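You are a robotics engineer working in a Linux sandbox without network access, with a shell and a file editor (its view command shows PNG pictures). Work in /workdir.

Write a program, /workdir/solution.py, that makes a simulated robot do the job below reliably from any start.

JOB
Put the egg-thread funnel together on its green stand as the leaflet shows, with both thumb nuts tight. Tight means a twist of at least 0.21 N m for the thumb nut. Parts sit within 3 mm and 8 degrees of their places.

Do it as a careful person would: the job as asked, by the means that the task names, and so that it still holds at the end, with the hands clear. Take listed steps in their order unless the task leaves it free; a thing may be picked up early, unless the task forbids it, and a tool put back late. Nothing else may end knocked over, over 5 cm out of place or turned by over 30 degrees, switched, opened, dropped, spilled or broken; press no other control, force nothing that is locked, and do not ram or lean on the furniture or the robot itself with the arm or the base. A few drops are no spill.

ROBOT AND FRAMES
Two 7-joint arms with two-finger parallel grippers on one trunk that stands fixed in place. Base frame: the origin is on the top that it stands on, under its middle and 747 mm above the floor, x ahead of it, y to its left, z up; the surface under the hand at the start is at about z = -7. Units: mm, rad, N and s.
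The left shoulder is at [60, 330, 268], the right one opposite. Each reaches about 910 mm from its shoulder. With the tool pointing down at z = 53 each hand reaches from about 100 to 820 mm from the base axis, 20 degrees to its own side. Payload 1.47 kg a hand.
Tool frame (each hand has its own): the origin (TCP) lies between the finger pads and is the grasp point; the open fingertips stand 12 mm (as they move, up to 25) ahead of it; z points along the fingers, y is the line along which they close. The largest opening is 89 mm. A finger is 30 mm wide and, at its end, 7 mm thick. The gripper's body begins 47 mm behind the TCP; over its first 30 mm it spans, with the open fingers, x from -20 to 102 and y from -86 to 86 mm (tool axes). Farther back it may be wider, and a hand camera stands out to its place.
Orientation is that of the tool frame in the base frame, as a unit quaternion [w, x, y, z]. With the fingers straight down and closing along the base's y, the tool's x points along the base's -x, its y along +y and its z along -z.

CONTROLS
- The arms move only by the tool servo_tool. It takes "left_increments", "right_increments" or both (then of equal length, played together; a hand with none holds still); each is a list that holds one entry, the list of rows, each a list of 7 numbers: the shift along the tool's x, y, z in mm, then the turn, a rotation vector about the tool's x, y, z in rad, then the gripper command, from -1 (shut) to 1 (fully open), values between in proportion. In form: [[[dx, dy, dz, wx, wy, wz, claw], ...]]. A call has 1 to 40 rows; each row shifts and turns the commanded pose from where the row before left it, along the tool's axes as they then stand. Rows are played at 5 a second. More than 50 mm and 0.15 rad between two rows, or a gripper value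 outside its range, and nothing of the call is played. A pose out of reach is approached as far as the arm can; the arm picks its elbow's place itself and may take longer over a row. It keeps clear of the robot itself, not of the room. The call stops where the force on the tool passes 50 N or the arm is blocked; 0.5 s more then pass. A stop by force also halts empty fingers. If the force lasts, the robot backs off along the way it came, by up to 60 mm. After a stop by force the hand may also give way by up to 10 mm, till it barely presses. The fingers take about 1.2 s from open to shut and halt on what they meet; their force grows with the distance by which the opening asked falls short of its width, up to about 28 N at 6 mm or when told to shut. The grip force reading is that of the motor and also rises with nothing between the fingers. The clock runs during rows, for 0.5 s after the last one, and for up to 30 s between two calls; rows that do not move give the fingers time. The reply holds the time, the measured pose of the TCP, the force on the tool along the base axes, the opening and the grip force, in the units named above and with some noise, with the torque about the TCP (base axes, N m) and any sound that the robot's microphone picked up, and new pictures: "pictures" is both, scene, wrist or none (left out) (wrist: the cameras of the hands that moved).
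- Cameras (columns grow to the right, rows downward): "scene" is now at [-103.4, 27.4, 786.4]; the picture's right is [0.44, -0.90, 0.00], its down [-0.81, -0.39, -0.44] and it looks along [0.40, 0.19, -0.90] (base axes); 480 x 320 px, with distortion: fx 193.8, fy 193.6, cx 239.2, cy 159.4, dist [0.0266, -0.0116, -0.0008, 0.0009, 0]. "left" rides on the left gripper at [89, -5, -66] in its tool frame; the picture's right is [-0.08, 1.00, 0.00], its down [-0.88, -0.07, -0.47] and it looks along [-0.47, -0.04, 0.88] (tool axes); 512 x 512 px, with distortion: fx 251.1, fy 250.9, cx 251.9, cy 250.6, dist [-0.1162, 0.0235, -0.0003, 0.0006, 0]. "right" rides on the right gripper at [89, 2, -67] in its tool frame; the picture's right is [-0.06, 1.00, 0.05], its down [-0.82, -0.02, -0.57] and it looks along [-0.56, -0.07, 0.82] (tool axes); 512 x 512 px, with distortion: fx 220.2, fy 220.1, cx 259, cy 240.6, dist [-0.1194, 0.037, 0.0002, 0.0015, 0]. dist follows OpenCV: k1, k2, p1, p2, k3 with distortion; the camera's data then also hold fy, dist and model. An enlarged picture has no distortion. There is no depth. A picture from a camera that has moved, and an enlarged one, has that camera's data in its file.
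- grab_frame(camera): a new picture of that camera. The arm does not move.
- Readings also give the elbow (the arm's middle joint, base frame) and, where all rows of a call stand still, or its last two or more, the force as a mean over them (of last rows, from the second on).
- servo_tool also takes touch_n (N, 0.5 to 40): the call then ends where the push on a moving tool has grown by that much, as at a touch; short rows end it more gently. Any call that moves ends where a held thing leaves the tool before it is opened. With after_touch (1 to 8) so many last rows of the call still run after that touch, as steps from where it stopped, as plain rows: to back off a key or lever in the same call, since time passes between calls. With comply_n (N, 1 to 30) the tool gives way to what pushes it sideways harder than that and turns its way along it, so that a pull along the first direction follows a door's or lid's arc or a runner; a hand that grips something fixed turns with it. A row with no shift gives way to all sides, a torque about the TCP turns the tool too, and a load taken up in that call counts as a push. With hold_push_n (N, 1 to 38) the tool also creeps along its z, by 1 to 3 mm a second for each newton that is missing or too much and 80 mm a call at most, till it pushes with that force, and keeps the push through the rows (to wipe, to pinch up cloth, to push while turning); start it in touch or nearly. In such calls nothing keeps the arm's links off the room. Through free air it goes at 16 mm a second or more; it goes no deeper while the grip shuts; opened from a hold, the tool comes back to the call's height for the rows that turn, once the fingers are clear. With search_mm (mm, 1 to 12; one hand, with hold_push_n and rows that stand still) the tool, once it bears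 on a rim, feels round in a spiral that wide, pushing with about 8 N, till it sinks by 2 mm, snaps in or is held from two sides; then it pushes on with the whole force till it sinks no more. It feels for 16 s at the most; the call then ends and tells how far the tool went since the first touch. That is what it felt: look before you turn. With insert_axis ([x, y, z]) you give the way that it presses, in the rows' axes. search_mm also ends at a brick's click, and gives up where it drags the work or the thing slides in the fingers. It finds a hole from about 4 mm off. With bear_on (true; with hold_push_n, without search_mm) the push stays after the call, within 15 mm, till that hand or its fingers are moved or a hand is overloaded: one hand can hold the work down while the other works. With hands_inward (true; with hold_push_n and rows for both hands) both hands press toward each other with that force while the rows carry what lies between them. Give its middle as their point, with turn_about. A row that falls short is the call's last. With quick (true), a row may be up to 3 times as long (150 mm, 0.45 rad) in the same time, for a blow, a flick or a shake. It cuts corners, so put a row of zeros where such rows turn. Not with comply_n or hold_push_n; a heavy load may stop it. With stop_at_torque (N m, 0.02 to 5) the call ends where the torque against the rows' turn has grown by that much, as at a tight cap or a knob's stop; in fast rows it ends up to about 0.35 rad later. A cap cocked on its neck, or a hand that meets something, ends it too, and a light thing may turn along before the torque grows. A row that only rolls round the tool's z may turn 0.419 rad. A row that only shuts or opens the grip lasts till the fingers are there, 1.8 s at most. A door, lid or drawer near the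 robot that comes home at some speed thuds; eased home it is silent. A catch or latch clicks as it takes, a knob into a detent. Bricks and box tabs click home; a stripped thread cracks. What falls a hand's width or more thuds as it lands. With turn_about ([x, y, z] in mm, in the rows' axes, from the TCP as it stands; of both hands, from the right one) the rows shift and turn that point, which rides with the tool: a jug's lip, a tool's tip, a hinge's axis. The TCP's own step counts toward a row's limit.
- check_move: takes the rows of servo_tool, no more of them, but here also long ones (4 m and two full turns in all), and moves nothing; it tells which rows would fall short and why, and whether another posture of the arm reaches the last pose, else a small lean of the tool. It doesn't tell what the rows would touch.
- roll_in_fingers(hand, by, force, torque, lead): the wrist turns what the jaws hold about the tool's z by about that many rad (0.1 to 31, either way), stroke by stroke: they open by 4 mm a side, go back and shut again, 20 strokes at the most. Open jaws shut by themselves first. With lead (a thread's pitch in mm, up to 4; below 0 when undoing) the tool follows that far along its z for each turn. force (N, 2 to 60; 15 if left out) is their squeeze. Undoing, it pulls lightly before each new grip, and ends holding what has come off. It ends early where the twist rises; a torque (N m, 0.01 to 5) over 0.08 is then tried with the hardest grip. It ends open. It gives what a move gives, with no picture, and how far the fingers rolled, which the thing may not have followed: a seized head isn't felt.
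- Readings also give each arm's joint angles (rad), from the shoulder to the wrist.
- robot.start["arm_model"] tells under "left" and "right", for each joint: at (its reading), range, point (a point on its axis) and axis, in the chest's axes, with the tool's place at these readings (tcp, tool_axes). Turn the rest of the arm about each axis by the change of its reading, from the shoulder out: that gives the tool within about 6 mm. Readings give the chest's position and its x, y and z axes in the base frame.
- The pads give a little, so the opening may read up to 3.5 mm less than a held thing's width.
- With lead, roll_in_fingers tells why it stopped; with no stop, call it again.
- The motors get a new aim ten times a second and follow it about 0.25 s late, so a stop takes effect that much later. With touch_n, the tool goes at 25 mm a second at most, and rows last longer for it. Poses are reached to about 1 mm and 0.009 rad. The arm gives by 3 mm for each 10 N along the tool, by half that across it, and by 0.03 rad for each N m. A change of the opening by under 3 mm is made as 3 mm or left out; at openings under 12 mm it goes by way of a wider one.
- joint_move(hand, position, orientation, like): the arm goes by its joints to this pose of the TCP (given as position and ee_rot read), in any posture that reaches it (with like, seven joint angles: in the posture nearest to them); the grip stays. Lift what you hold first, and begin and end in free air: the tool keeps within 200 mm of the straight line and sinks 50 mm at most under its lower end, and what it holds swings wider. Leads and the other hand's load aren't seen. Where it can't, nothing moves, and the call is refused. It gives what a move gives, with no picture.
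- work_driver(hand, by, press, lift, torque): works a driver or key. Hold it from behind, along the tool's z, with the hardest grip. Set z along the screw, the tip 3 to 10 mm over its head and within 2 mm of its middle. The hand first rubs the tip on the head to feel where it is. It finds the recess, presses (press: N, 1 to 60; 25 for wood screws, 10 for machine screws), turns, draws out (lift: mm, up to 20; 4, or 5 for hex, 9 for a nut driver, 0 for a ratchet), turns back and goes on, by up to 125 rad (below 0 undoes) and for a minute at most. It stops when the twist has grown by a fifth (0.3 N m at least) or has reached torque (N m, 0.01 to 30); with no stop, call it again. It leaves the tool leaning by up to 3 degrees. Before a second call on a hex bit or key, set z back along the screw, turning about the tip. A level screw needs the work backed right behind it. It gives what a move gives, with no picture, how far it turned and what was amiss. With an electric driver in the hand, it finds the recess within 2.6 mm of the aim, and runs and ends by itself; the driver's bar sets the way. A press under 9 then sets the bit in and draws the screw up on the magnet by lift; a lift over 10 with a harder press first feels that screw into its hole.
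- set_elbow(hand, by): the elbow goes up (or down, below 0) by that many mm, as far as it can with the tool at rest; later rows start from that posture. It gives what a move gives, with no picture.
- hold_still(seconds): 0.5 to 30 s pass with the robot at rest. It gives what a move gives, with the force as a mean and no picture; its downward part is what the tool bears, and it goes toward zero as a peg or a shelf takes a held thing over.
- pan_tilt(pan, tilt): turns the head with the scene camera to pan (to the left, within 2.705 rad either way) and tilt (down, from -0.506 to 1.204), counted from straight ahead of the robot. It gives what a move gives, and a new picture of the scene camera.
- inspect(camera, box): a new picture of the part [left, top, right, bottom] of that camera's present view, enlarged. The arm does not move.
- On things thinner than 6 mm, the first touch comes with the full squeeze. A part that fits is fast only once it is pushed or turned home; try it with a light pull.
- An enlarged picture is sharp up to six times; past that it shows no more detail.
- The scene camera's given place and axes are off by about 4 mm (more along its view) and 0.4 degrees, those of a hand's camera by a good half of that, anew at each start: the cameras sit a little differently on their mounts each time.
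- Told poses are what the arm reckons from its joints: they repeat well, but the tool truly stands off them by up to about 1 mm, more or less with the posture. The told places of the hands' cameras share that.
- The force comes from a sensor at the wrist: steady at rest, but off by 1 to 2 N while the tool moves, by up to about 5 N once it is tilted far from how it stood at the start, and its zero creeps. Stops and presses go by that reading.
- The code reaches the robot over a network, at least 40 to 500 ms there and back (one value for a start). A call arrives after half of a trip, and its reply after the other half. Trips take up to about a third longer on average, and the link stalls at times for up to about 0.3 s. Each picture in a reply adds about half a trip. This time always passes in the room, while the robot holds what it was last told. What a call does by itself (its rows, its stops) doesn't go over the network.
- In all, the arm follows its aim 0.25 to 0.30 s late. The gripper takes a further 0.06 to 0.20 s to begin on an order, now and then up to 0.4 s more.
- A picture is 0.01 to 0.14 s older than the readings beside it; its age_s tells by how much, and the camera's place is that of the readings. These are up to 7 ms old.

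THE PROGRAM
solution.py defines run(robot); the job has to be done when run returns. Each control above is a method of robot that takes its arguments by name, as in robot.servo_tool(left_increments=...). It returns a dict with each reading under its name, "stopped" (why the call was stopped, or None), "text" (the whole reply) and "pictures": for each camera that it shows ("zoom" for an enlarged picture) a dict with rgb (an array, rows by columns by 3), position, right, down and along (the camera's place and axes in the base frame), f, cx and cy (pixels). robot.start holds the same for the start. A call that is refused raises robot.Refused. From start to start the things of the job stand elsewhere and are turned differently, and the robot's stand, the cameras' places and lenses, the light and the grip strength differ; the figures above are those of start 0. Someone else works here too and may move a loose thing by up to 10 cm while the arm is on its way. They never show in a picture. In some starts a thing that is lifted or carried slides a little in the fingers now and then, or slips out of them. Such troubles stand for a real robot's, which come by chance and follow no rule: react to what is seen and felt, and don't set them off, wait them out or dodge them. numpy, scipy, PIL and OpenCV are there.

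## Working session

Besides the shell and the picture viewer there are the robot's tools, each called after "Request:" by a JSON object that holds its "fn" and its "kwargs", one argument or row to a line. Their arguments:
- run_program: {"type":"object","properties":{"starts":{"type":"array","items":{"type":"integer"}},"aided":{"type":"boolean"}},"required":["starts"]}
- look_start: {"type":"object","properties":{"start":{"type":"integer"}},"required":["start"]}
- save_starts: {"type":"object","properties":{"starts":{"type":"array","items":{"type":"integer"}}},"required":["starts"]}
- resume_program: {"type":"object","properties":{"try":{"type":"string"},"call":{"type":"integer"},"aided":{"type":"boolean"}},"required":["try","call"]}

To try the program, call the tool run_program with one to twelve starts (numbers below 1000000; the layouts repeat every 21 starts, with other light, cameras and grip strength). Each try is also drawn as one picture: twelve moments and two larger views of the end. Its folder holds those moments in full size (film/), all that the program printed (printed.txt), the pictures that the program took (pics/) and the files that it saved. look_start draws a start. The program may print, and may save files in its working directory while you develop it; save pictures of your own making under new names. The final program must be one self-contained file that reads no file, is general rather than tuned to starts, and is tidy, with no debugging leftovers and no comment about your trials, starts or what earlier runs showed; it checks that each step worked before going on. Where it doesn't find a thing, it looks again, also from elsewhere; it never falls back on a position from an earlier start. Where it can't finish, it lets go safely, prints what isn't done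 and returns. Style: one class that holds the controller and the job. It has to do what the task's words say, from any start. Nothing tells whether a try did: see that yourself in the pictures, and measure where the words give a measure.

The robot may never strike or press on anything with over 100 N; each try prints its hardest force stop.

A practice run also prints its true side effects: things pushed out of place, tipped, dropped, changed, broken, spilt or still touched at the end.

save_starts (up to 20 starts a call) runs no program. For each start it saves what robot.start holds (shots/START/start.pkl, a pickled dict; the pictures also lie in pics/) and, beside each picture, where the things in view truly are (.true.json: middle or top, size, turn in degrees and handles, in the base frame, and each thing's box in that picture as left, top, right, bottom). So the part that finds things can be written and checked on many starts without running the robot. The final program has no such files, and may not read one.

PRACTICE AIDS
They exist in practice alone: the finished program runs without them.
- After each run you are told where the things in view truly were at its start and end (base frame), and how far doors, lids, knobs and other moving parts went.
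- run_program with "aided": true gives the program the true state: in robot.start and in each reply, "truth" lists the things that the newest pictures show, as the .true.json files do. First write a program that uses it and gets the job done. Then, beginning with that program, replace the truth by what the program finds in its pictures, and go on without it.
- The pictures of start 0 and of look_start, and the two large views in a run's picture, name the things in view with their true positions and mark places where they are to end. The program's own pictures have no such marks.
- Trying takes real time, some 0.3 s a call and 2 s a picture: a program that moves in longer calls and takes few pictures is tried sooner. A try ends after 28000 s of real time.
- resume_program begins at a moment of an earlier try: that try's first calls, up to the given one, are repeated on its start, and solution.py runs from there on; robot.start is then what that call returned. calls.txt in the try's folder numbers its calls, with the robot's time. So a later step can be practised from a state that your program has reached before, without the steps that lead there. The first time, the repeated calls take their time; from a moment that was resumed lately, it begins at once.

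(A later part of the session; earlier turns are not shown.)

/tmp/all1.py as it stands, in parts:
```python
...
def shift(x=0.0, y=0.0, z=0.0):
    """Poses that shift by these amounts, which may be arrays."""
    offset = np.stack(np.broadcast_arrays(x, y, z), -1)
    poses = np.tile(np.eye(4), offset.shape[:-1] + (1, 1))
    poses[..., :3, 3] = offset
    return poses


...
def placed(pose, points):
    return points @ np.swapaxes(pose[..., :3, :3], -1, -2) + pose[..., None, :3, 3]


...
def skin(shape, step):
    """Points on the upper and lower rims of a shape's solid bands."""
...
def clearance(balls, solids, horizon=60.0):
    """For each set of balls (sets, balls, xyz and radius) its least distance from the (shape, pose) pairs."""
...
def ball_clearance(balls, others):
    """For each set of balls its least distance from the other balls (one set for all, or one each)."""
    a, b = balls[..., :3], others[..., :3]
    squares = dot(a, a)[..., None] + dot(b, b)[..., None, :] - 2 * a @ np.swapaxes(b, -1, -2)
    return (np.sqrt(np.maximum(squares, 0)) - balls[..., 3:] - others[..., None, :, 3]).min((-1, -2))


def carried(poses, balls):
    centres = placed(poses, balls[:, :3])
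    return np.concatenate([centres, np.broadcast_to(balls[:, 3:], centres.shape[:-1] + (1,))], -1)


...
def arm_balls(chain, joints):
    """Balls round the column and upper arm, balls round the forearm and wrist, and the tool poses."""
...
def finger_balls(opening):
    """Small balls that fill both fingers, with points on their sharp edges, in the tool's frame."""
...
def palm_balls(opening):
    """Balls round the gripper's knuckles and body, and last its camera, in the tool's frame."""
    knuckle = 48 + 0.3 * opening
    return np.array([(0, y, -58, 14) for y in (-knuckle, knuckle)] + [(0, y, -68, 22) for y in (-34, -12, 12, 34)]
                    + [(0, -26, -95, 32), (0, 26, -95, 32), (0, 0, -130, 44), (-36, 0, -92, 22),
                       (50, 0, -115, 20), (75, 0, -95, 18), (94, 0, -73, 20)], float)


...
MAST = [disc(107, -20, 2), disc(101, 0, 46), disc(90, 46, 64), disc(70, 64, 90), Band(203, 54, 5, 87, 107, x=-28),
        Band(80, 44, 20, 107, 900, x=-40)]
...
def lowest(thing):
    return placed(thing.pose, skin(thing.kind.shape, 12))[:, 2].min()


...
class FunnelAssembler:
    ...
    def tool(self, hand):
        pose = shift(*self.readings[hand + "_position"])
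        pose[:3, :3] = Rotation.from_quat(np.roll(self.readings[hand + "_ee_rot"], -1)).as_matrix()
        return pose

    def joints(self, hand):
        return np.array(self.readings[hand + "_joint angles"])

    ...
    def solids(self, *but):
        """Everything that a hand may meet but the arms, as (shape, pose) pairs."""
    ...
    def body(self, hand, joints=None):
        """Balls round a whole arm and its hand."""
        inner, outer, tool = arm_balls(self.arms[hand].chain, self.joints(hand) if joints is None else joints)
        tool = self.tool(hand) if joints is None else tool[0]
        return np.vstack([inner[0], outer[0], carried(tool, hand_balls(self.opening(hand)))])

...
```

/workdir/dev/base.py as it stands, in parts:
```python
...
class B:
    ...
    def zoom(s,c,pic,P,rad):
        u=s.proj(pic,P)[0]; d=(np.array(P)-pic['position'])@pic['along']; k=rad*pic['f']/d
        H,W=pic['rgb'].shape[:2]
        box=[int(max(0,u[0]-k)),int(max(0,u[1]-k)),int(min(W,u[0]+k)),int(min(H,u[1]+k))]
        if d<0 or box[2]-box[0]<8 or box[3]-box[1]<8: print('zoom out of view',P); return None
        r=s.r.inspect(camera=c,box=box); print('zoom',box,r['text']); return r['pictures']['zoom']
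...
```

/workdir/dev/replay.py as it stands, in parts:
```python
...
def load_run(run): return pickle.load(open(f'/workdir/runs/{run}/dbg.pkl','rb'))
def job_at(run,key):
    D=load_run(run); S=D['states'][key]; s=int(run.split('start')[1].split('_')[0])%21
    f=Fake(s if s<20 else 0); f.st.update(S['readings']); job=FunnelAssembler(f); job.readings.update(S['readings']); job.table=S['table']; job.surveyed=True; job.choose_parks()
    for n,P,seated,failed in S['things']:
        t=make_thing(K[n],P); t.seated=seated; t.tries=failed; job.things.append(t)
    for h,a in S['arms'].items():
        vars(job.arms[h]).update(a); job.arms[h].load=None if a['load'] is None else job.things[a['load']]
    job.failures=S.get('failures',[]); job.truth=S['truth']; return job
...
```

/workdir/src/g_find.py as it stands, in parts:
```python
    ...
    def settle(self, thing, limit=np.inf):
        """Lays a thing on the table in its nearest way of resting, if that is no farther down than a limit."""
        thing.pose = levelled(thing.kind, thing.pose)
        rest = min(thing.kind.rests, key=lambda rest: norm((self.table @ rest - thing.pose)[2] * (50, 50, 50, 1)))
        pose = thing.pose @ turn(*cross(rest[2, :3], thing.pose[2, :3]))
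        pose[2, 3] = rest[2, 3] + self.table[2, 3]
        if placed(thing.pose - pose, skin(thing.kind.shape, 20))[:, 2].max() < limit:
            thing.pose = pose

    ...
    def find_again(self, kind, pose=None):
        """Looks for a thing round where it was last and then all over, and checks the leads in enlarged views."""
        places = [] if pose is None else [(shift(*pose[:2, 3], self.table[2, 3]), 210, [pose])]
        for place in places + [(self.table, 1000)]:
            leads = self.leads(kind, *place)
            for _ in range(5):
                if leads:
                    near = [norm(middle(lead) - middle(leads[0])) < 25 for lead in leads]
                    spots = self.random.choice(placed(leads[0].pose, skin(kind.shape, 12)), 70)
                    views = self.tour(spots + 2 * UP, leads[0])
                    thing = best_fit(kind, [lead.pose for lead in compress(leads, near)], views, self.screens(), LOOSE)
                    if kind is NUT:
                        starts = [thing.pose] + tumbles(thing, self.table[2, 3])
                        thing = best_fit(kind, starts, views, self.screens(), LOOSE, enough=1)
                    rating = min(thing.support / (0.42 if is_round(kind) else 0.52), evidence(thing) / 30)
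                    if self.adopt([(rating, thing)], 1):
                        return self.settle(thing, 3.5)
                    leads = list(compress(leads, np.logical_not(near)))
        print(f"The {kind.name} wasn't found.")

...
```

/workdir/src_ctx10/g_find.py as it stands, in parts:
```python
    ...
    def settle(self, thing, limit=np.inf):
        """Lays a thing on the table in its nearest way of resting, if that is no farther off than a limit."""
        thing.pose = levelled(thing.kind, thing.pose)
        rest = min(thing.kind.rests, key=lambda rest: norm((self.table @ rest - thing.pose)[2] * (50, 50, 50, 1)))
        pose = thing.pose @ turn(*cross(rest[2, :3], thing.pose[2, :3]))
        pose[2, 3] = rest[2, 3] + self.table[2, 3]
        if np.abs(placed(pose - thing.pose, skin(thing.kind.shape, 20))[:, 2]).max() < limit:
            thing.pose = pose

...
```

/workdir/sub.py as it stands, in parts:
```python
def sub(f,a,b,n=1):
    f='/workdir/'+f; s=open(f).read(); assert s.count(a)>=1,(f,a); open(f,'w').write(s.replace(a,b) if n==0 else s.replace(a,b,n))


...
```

```bash
cd /workdir && export OMP_NUM_THREADS=1 OPENBLAS_NUM_THREADS=1; python - <<'E'
from sub import sub
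sub('src/g_find.py','if that is no farther down than a limit','if that is no farther off than a limit')
sub('src/g_find.py','if placed(thing.pose - pose, skin(thing.kind.shape, 20))[:, 2].max() < limit:','if np.abs(placed(pose - thing.pose, skin(thing.kind.shape, 20))[:, 2]).max() < limit:')
sub('src/g_find.py','return self.settle(thing, 3.5)','return self.settle(thing, 3.5 + max(self.table[2, 3] - lowest(thing), 0))')
E
sed -n 560,570p runs/059_start339/calls.txt; grep -v do_step runs/059_start339/log.txt | awk '$1>=556 && $1<=569' | cut -c1-170; cat > dev/t18.py <<'E'
exec(open('/workdir/dev/replay.py').read())
run='059_start339'; D=load_run(run)
job=job_at(run,(568,'error')); h='left'; T=job.tool(h); print(T,job.joints(h),job.readings['left_ft_force'],job.readings['left_wrist_torque'])
inner,outer,_=arm_balls(job.arms[h].chain,job.joints(h))
for name,B in (('fing',carried(T,finger_balls(0))),('palm',carried(T,palm_balls(0))),('outer',outer[0]),('inner',inner[0,8:])):
    print(name,[round(float(clearance(B[None],[s])[0])) for s in job.solids()], ball_clearance(B[None],job.body('right')))
print([t.kind.name for t in job.things])
print(clearance(carried(T,palm_balls(0))[:,None],[(MAST,shift())]), clearance(outer[0][:,None],[(MAST,shift())]))
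E
python dev/t18.py; python - <<'E'
from PIL import Image
import glob,os
fs=sorted(glob.glob(f'/workdir/runs/059_start339/pics/*zoom.png'),key=lambda f:int(os.path.basename(f).split('_')[0]))
fs=[f for f in fs if 470<int(os.path.basename(f).split('_')[0])<640]; print([os.path.basename(f) for f in fs])
W=Image.new('RGB',(1600,1280))
for i,f in enumerate(fs[:20]): W.paste(Image.open(f).resize((320,320)),(i%5*320,i//5*320))
W.save('/tmp/m.png')
E
```

```text
560 1286.1 s joint_move
561 1288.0 s joint_move
562 1290.3 s joint_move
563 1292.4 s joint_move
564 1293.7 s joint_move
565 1294.0 s inspect
566 1295.7 s servo_tool
567 1297.9 s servo_tool
568 1299.3 s servo_tool
569 1303.7 s servo_tool
570 1314.3 s servo_tool
556   fit find_again spout sup 0.61 moved [-1.   2.7 -1.2] [0.1 0.1 1.1] err [-0.6  0.8 -2.1] tilt 79.4/79
556   adopt [('1.46', [135.0, -104.0, -1.0], True)] ['err [-0.6  0.8 -2.1] tilt 79.4/79']
556 push spout [ 135.4 -104.2    0.7] left [-0.1 -0.3 -0.9] w0 by [-57.  -40.7   0. ] t 1263
565   fit sight spout sup 0.77 moved [ 0.1 -1.9  0. ] [-0.   0.   0.5] err [-0.5 -1.1 -0.3] tilt 79.4/79
568   STOP servo_tool stopped in row 4 (left hand): the force on the tool passed its limit at 50 N (the readings are from after the stop); the commanded pose is now the m
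568   ERROR the left hand was stopped: stopped in row 4 (left hand): the force on the tool passed its limit at 50 N (the readings are from after the stop); the commanded 
569 push spout [ 135.5 -106.1    0.7] right [ 0.5  0.  -0.9] w70 by [-70.   -0.3   0. ] t 1304
[[   0.99    0.08   -0.12  127.2 ]
 [   0.04   -0.95   -0.3  -101.9 ]
 [  -0.14    0.29   -0.95   31.  ]
 [   0.      0.      0.      1.  ]] [ 0.36  0.36  0.87  2.58 -0.49  0.1   1.72] [0.0, 0.1, -0.4] [-0.04, 0.04, 0.01]
fing [60, 60, 9, 60, 60, 60, 60, 60, 60, 6, 60, 60, 60, 60, 60, 60, 60, 60, 60, 60, 60, -1] [166.43]
palm [36, 60, 60, 60, 60, 60, 60, 60, 60, 38, 38, 60, 60, 60, 60, 60, 60, 60, 60, 60, 60, 60] [150.49]
outer [60, 60, 60, 60, 60, 60, 60, 60, 60, 60, 60, 60, 60, 60, 60, 60, 60, 60, 60, 60, 60, 60] [133.83]
inner [60, 60, 60, 60, 60, 60, 60, 60, 60, 60, 60, 60, 60, 60, 60, 60, 60, 60, 60, 60, 60, 60] [270.24]
['leaflet', 'stand', 'gasket', 'spout plate', 'spout rack', 'sieve', 'lid', 'plate rest', 'thumb nut', 'thumb nut', 'spout', 'spout', 'spout', 'spout', 'funnel', 'drip pan', 'spout']
[46.85 60.   42.64 54.65 60.   60.   36.4  60.   48.84 39.11 60.   60.   60.  ] [60. 60. 60. 60. 60. 60. 60. 60. 60. 60.]
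['481_zoom.png', '483_zoom.png', '494_zoom.png', '514_zoom.png', '516_zoom.png', '525_zoom.png', '548_zoom.png', '550_zoom.png', '561_zoom.png', '585_zoom.png', '587_zoom.png', '596_zoom.png', '614_zoom.png', '616_zoom.png', '626_zoom.png', '638_zoom.png']
```

View /tmp/m.png

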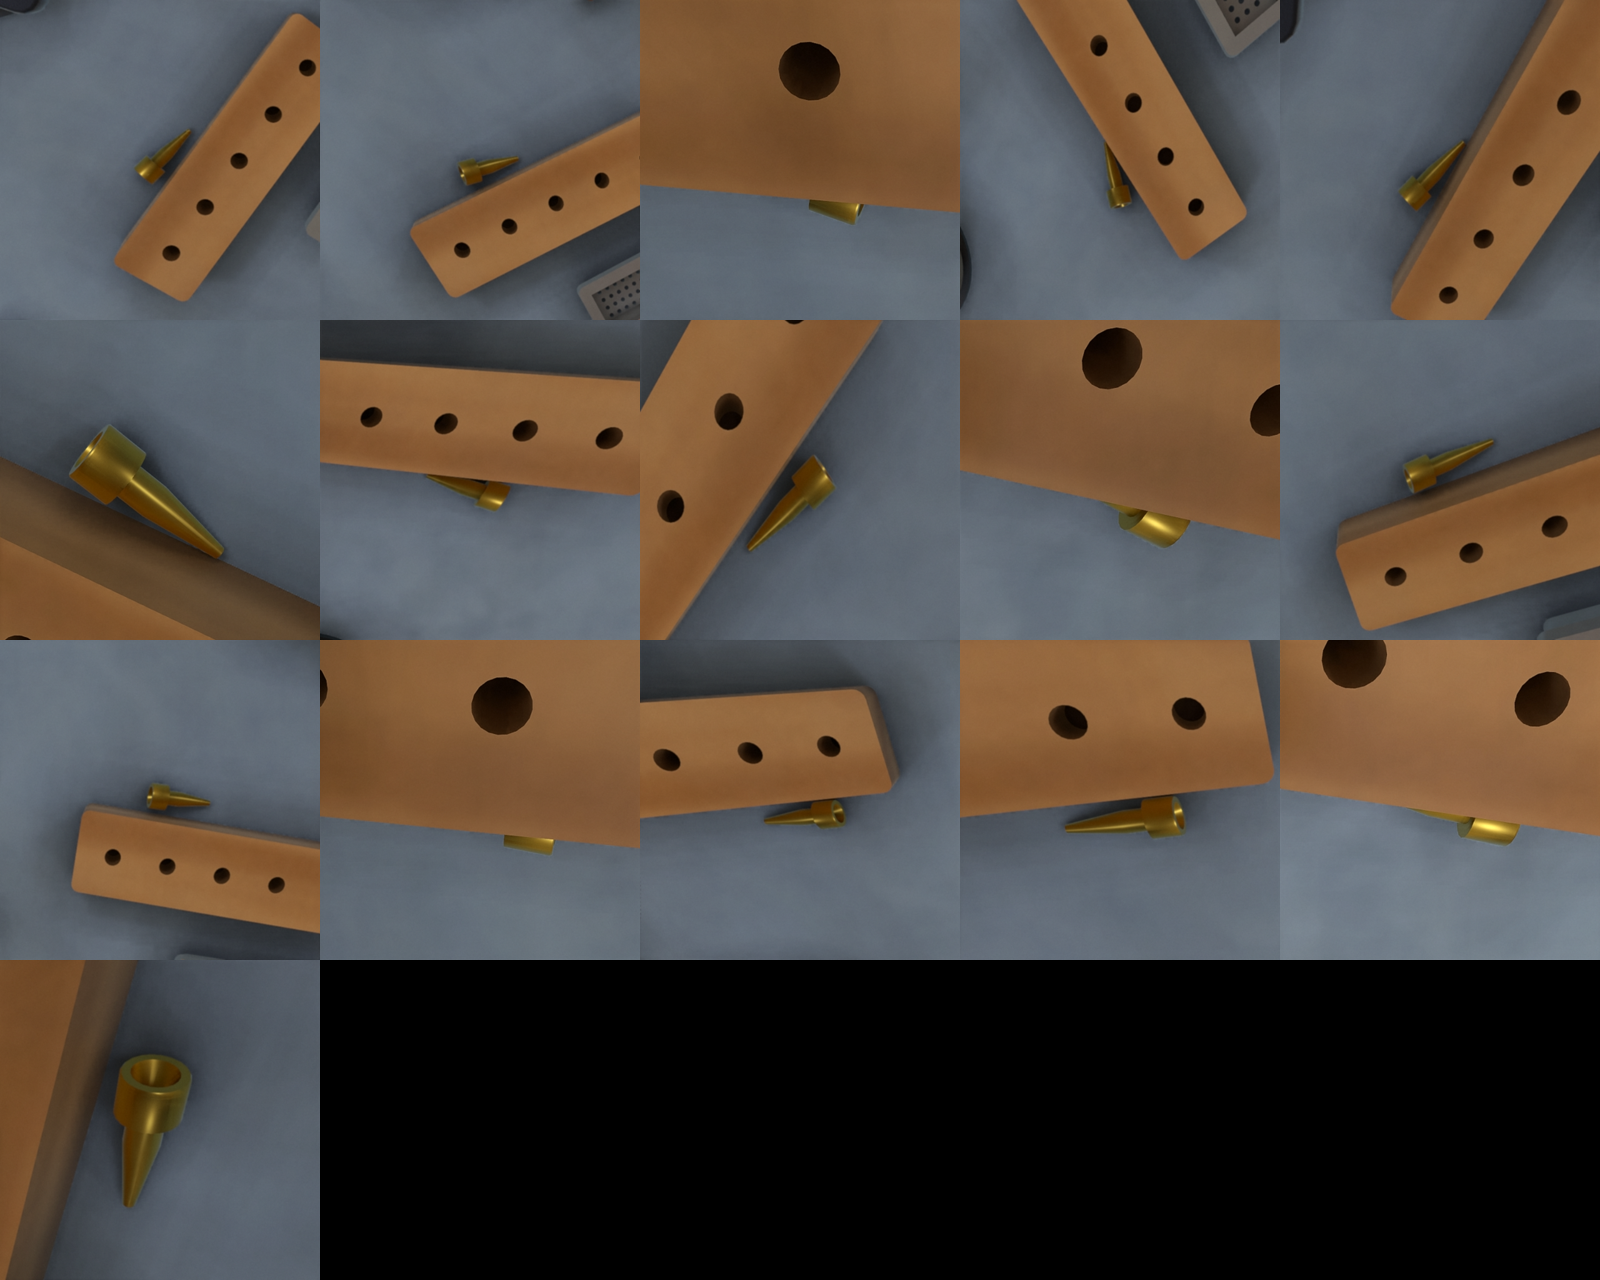

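```bash
cd /workdir && wc -l src/*.py && awk 'length>120{print FILENAME": "FNR}' src/*.py; cat src/a_geometry.py src/b_arm.py
```

```text
  171 src/a_geometry.py
  161 src/b_arm.py
    4 src/build.py
  142 src/c_things.py
  136 src/d_sight.py
  158 src/e_fit.py
  289 src/f_motion.py
  200 src/g_find.py
  207 src/h_plan.py
  362 src/i_work.py
    4 src/z_run.py
 1834 total
"""Puts the egg-thread funnel together on its stand.

Every thing is a solid model that is found in the hand cameras' pictures by its colours and then
fitted to their edges. The same models keep the arms clear and show which grips will do.
Lengths are in mm, angles in rad, and a pose is a 4 x 4 matrix.
"""
from collections import namedtuple
from contextlib import suppress
from itertools import compress, islice, product
from types import SimpleNamespace

import cv2
import numpy as np
from scipy import ndimage
from scipy.spatial.transform import Rotation

HANDS = ("left", "right")
UP = np.array([0.0, 0.0, 1.0])


# Vectors and poses

def norm(v):
    return np.sqrt(dot(v, v))


def dot(a, b):
    return np.einsum("...i,...i", a, b)


def unit(v):
    return v / np.maximum(norm(v), 1e-9)[..., None]


def cross(a, b):
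    return a[..., [1, 2, 0]] * b[..., [2, 0, 1]] - a[..., [2, 0, 1]] * b[..., [1, 2, 0]]


def shift(x=0.0, y=0.0, z=0.0):
    """Poses that shift by these amounts, which may be arrays."""
    offset = np.stack(np.broadcast_arrays(x, y, z), -1)
    poses = np.tile(np.eye(4), offset.shape[:-1] + (1, 1))
    poses[..., :3, 3] = offset
    return poses


def turn(x=0.0, y=0.0, z=0.0):
    """Poses that turn by this rotation vector, whose parts may be arrays."""
    vector = np.stack(np.broadcast_arrays(x, y, z), -1)
    poses = np.tile(np.eye(4), vector.shape[:-1] + (1, 1))
    poses[..., :3, :3] = Rotation.from_rotvec(vector.reshape(-1, 3)).as_matrix().reshape(vector.shape + (3,))
    return poses


def inverse(pose):
    return np.linalg.inv(pose)


def turn_vector(pose):
    return Rotation.from_matrix(pose[..., :3, :3]).as_rotvec()


def placed(pose, points):
    return points @ np.swapaxes(pose[..., :3, :3], -1, -2) + pose[..., None, :3, 3]


def local(pose, points):
    return (points - pose[:3, 3]) @ pose[:3, :3]


def grid(*axes):
    """All combinations of these values, one flat array for each."""
    return [values.ravel() for values in np.meshgrid(*axes, indexing="ij")]


# Solids: a shape is a list of bands, upright prisms with round corners that may flare or be holes.
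# "drawn" names the edges that show: the lower rim (0), the upper one (1), the sides (s), only as an outline (o).

Band = namedtuple("Band", "length width corner z0 z1 x y flare hole drawn", defaults=(0, 0, 0, False, "01s"))


def disc(diameter, z0, z1, **more):
    return Band(diameter, diameter, diameter / 2, z0, z1, **more)


def band_distance(band, points):
    z = points[..., 2]
    flare = band.flare * np.clip((z - band.z0) / (band.z1 - band.z0), 0, 1) if band.flare else 0
    dx = np.abs(points[..., 0] - band.x) - band.length / 2 + band.corner
    dy = np.abs(points[..., 1] - band.y) - band.width / 2 + band.corner
    side = box_distance(dx, dy) - band.corner - flare
    return box_distance(side, np.maximum(band.z0 - z, z - band.z1))


def box_distance(a, b):
    return np.sqrt(np.maximum(a, 0) ** 2 + np.maximum(b, 0) ** 2) + np.minimum(np.maximum(a, b), 0)


def distance(shape, points, holes=False):
    """Signed distances of points from a shape, whose holes count as filled unless asked for."""
    gap = np.min([band_distance(band, points) for band in shape if not band.hole], axis=0)
    for band in shape:
        if holes and band.hole:
            gap = np.maximum(gap, -band_distance(band._replace(z0=band.z0 - 1, z1=band.z1 + 1), points))
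    return gap


def bounds(shape):
    middle = np.array([(band.x, band.y, (band.z0 + band.z1) / 2) for band in shape])
    half = np.array([(band.length, band.width, band.z1 - band.z0) for band in shape]) / 2
    half[:, :2] += [[max(band.flare, 0)] for band in shape]
    return (middle - half).min(0), (middle + half).max(0)


def rim(band, step):
    """Points round the foot of a band, and their outward normals."""
    straight = np.array([band.length, band.width]) / 2 - band.corner
    count = max(int(np.ceil(np.pi / 2 * band.corner / step)), 0 if straight.any() else 4)
    points, normals = [], []
    for k, side in enumerate(np.array([(1, 0), (0, 1), (-1, 0), (0, -1)])):
        along = np.array([-side[1], side[0]])
        half = abs(straight @ along)
        n = int(np.ceil(2 * half / step))
        run = ((2 * np.arange(n) + 1) / max(n, 1) - 1) * half
        angle = (k + (np.arange(count) + 0.5) / max(count, 1)) * np.pi / 2
        points += [side * straight + run[:, None] * along, np.tile((side + along) * straight, (count, 1))]
        normals += [np.tile(side, (n, 1)), np.c_[np.cos(angle), np.sin(angle)]]
    normals = np.pad(np.vstack(normals), ((0, 0), (0, 1)))
    points = np.pad(np.vstack(points), ((0, 0), (0, 1))) + [band.x, band.y, band.z0]
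    return points + band.corner * normals, normals


def skin(shape, step):
    """Points on the upper and lower rims of a shape's solid bands."""
    points = []
    for band in shape:
        if not band.hole:
            foot, normals = rim(band, step)
            points += [foot, foot + band.flare * normals + (band.z1 - band.z0) * UP]
    return np.vstack(points)


def clearance(balls, solids, horizon=60.0):
    """For each set of balls (sets, balls, xyz and radius) its least distance from the (shape, pose) pairs."""
    centres, radii = balls[..., :3].reshape(-1, 3), balls[..., 3].ravel()
    gaps = np.full(len(radii), horizon)
    spread = radii.max(initial=0) + horizon
    low, high = centres.min(0, initial=np.inf) - spread, centres.max(0, initial=-np.inf) + spread
    for shape, pose in solids:
        first, last = bounds(shape)
        middle = placed(pose, (first + last) / 2)[0]
        half = np.abs(pose[:3, :3]) @ (last - first) / 2
        if np.all(middle + half > low) and np.all(middle - half < high):
            reach = np.abs(centres - middle) - half
            near = np.flatnonzero(np.maximum(np.maximum(reach[:, 0], reach[:, 1]), reach[:, 2]) - radii < horizon)
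            gaps[near] = np.minimum(gaps[near], distance(shape, local(pose, centres[near])) - radii[near])
    return gaps.reshape(balls.shape[:-1]).min(-1)


def ball_clearance(balls, others):
    """For each set of balls its least distance from the other balls (one set for all, or one each)."""
    a, b = balls[..., :3], others[..., :3]
    squares = dot(a, a)[..., None] + dot(b, b)[..., None, :] - 2 * a @ np.swapaxes(b, -1, -2)
    return (np.sqrt(np.maximum(squares, 0)) - balls[..., 3:] - others[..., None, :, 3]).min((-1, -2))


def carried(poses, balls):
    centres = placed(poses, balls[:, :3])
    return np.concatenate([centres, np.broadcast_to(balls[:, 3:], centres.shape[:-1] + (1,))], -1)


# The arms

Chain = namedtuple("Chain", "shoulder first zero limits upper fore hand side bends")
JOINT_WEIGHTS = np.array([1, 1, 0.8, 0.8, 0.5, 0.6, 0.3])
LONGEST_HOP = np.array([1.3, 1.3, 1.3, 1.3, 1.3, 1.3, 1.8])
EASY_BENDS = np.array([(-0.85, 2.15), (-0.5, 2.0), (-0.1, 1.65), (-0.7, 2.55), (-0.2, 2.2)])


def other_hand(hand):
    return HANDS[hand == "left"]


def twist(before, axis, after):
    return np.arctan2(dot(cross(axis, before), after), dot(before, after))


def spin(v, axis, angle):
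    return np.cos(angle)[..., None] * v + np.sin(angle)[..., None] * cross(axis, v)


def make_chain(model, chest):
    """An arm's lengths and joint zeros, and how it bends for each distance from shoulder to wrist."""
    points, axes = np.array(model["point"]) + chest, unit(np.array(model["axis"]))
    tool = np.array(model["tool_axes"])
    row = np.vstack([(1, 0, 0), axes, tool[0]])

    def link(along, across, offset):
        return np.array([axes[along], cross(axes[along], axes[across])]) @ offset

    chain = Chain(points[0], axes[0], np.array(model["at"]) - twist(row[:-2], row[1:-1], row[2:]),
                  np.array(model["range"]), link(2, 3, points[3] - points[0]), link(4, 3, points[4] - points[3]),
                  link(6, 5, np.array(model["tcp"]) + chest - points[4]), np.sign(axes[6] @ tool[2]), None)
    joints = np.zeros((200, 7))
    joints[:, 3] = np.linspace(chain.limits[3, 1], 0.42, 200)
    a, _, wrist, _ = forward(chain, joints)
    out = unit(wrist - chain.shoulder)
    aside = cross(a[4], out)
    return chain._replace(bends=[norm(wrist - chain.shoulder)] + [dot(a[i], v) for i in (3, 5) for v in (out, aside)])


def forward(chain, joints):
    """Joint axes (1 to 7), elbows, wrists and tool poses of these postures."""
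    angles = np.atleast_2d(joints) - chain.zero
    a = [np.tile(axis, (len(angles), 1)) for axis in ((1.0, 0.0, 0.0), chain.first)]
    for i in range(7):
        a.append(spin(a[i], a[i + 1], angles[:, i]))
    elbow = chain.shoulder + chain.upper[0] * a[3] + chain.upper[1] * cross(a[3], a[4])
    wrist = elbow + chain.fore[0] * a[5] + chain.fore[1] * cross(a[5], a[4])
    tool = shift(*(wrist + chain.hand[0] * a[7] + chain.hand[1] * cross(a[7], a[6])).T)
    tool[:, :3, :3] = np.stack([a[8], chain.side * cross(a[7], a[8]), chain.side * a[7]], -1)
    return a, elbow, wrist, tool


def postures(chain, tool):
    """Postures that reach a tool pose, spread over the last joint's range and round the elbow's circle."""
    a7, a8 = chain.side * tool[:3, 2], tool[:3, 0]

    def wrists(last):
        a6 = spin(a8, a7, chain.zero[6] - last)
        reach = tool[:3, 3] - chain.hand[0] * a7 - chain.hand[1] * cross(a7, a6) - chain.shoulder
        out = unit(reach)
        aside = a6 - dot(a6, out)[:, None] * out
        bend = [np.interp(norm(reach), chain.bends[0], part, np.nan, np.nan)[:, None] for part in chain.bends[1:]]
        return a6, out, unit(aside), bend, bend[2][:, 0] * dot(out, a6), bend[3][:, 0] * norm(aside)

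    last, swivel = np.linspace(*chain.limits[6], 72), np.linspace(0.05, np.pi - 0.05, 21)
    steady, swaying = wrists(last)[4:]
    misfit = steady[:, None] + swaying[:, None] * np.cos(swivel)
    i, j = np.nonzero(misfit[:-1] * misfit[1:] < 0)
    roots = last[i] + (last[1] - last[0]) * misfit[i, j] / (misfit[i, j] - misfit[i + 1, j])
    direct = np.abs(steady) < np.abs(swaying)
    last, swivel = np.r_[roots, last[direct]], np.r_[swivel[j], np.arccos(-steady[direct] / swaying[direct])]
    a6, out, aside, bend, _, _ = wrists(np.tile(last, 2))
    aside = spin(aside, out, np.r_[swivel, -swivel])
    a3, a5 = bend[0] * out + bend[1] * aside, bend[2] * out + bend[3] * aside
    a2 = unit(cross(chain.first, a3))
    row = np.concatenate([np.stack(np.broadcast_arrays((1, 0, 0), chain.first, way * a2, a3, cross(out, aside), a5, a6,
                                                       a7, a8), 1) for way in (1, -1)])
    middle = chain.limits.mean(1)
    joints = (twist(row[:, :-2], row[:, 1:-1], row[:, 2:]) + chain.zero - middle + np.pi) % (2 * np.pi) - np.pi + middle
    return joints[np.all((joints > chain.limits[:, 0]) & (joints < chain.limits[:, 1]), 1)]


def strain(chain, joints):
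    """How far postures are from the easy ones, which have the elbow up and room in every joint."""
    room = np.minimum(joints - chain.limits[:, 0], chain.limits[:, 1] - joints)
    cramped = np.maximum(0.25 - room, 0) ** 2 @ (20, 20, 20, 100, 20, 20, 20)
    return joints[:, 2] ** 2 + 0.25 * joints[:, 4] ** 2 + cramped + 3 * (joints[:, 5] < 0.1)


def apart(joints, others):
    return norm((joints - others) * JOINT_WEIGHTS)


def unlike(chain, joints, like):
    """How much postures differ from another one, by the elbow's place and the wrist's joints."""
    moved = norm(forward(chain, joints)[1] - forward(chain, like)[1])
    return moved / 250 + norm((np.atleast_2d(joints) - like) * [0.15, 0.15, 0.15, 0, 0.5, 0.5, 0.5])


def nearest(chain, tool, like):
    """The posture for a tool pose that the arm would come to from a like one, or None."""
    joints = postures(chain, tool)
    cost = unlike(chain, joints, like)
    return joints[cost.argmin()] if np.any(cost < 1.2) else None


def easy_postures(sweep, lean, bend, tilt=0.0, roll=0.0):
    """Postures with the arm in an upright plane and the tool tilted in it from straight down."""
    return np.stack(np.broadcast_arrays(sweep, lean, 0, bend, 0, np.pi - lean - bend + tilt, roll), -1)


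def arm_balls(chain, joints):
    """Balls round the column and upper arm, balls round the forearm and wrist, and the tool poses."""
    a, elbow, wrist, tool = forward(chain, joints)
    a2, upper, a4, fore, a6, ahead = (chain.side * axis for axis in a[2:8])
    shoulder, flange = chain.shoulder + 0 * elbow, tool[:, :3, 3] - 150 * ahead
    inner = [(shoulder - drop * UP, 50) for drop in range(0, 280, 35)]
    inner += [(shoulder + 45 * a2, 52), (shoulder + 85 * a2, 50), (shoulder + 85 * a2 + 60 * upper, 48),
              (shoulder + 50 * a2 + 120 * upper, 48), (shoulder + 180 * upper, 48), (shoulder + 235 * upper, 48),
              (elbow, 50), (elbow - 70 * a4, 48), (elbow + 70 * a4, 48)]
    outer = [(wrist - 270 * fore, 70), (wrist - 200 * fore, 50), (wrist - 140 * fore, 46), (wrist - 80 * fore, 52),
             (wrist + 40 * a6, 42), (wrist - 40 * a6, 42), (wrist, 42),
             (flange - 97 * ahead, 44), (flange - 50 * ahead, 42), (flange - 5 * ahead, 40)]
    inner, outer = (np.stack([np.c_[centre, np.full(len(centre), radius)] for centre, radius in balls], 1)
                    for balls in (inner, outer))
    return inner, outer, tool


def fingertip(opening):
    """How far the fingertips stand ahead of the TCP."""
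    return np.sqrt(55 ** 2 - (opening / 2 - 9) ** 2) - 29.9


def finger_balls(opening):
    """Small balls that fill both fingers, with points on their sharp edges, in the tool's frame."""
    rows = [grid(np.linspace(-11.5, 11.5, 5), 3.5, np.linspace(3.5, 38, 7), 3.5),
            grid(np.linspace(-11.5, 11.5, 5), 8.5, np.linspace(17.5, 38, 4), 3.5),
            grid(np.linspace(-15, 15, 7), (0, 7), 0, 0), grid((-15, 15), (0, 7), (5, 10, 15), 0),
            grid((-8, 8), 11, 46, 8), grid((-6, 6), 19, 54, 8), grid((-6, 6), 26, 62, 9)]
    x, y, back, radius = np.concatenate(rows, 1)
    return np.vstack([np.c_[x, side * (opening / 2 + y), fingertip(opening) - back, radius] for side in (1, -1)])


def palm_balls(opening):
    """Balls round the gripper's knuckles and body, and last its camera, in the tool's frame."""
    knuckle = 48 + 0.3 * opening
    return np.array([(0, y, -58, 14) for y in (-knuckle, knuckle)] + [(0, y, -68, 22) for y in (-34, -12, 12, 34)]
                    + [(0, -26, -95, 32), (0, 26, -95, 32), (0, 0, -130, 44), (-36, 0, -92, 22),
                       (50, 0, -115, 20), (75, 0, -95, 18), (94, 0, -73, 20)], float)


def hand_balls(opening):
    return np.vstack([finger_balls(opening), palm_balls(opening)])


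def gripping_balls(opening, width):
    """Balls round a hand that shuts from an opening to a width."""
    return np.vstack([finger_balls(opening), finger_balls(width), palm_balls(opening) + (0, 0, 0, 3)])
```

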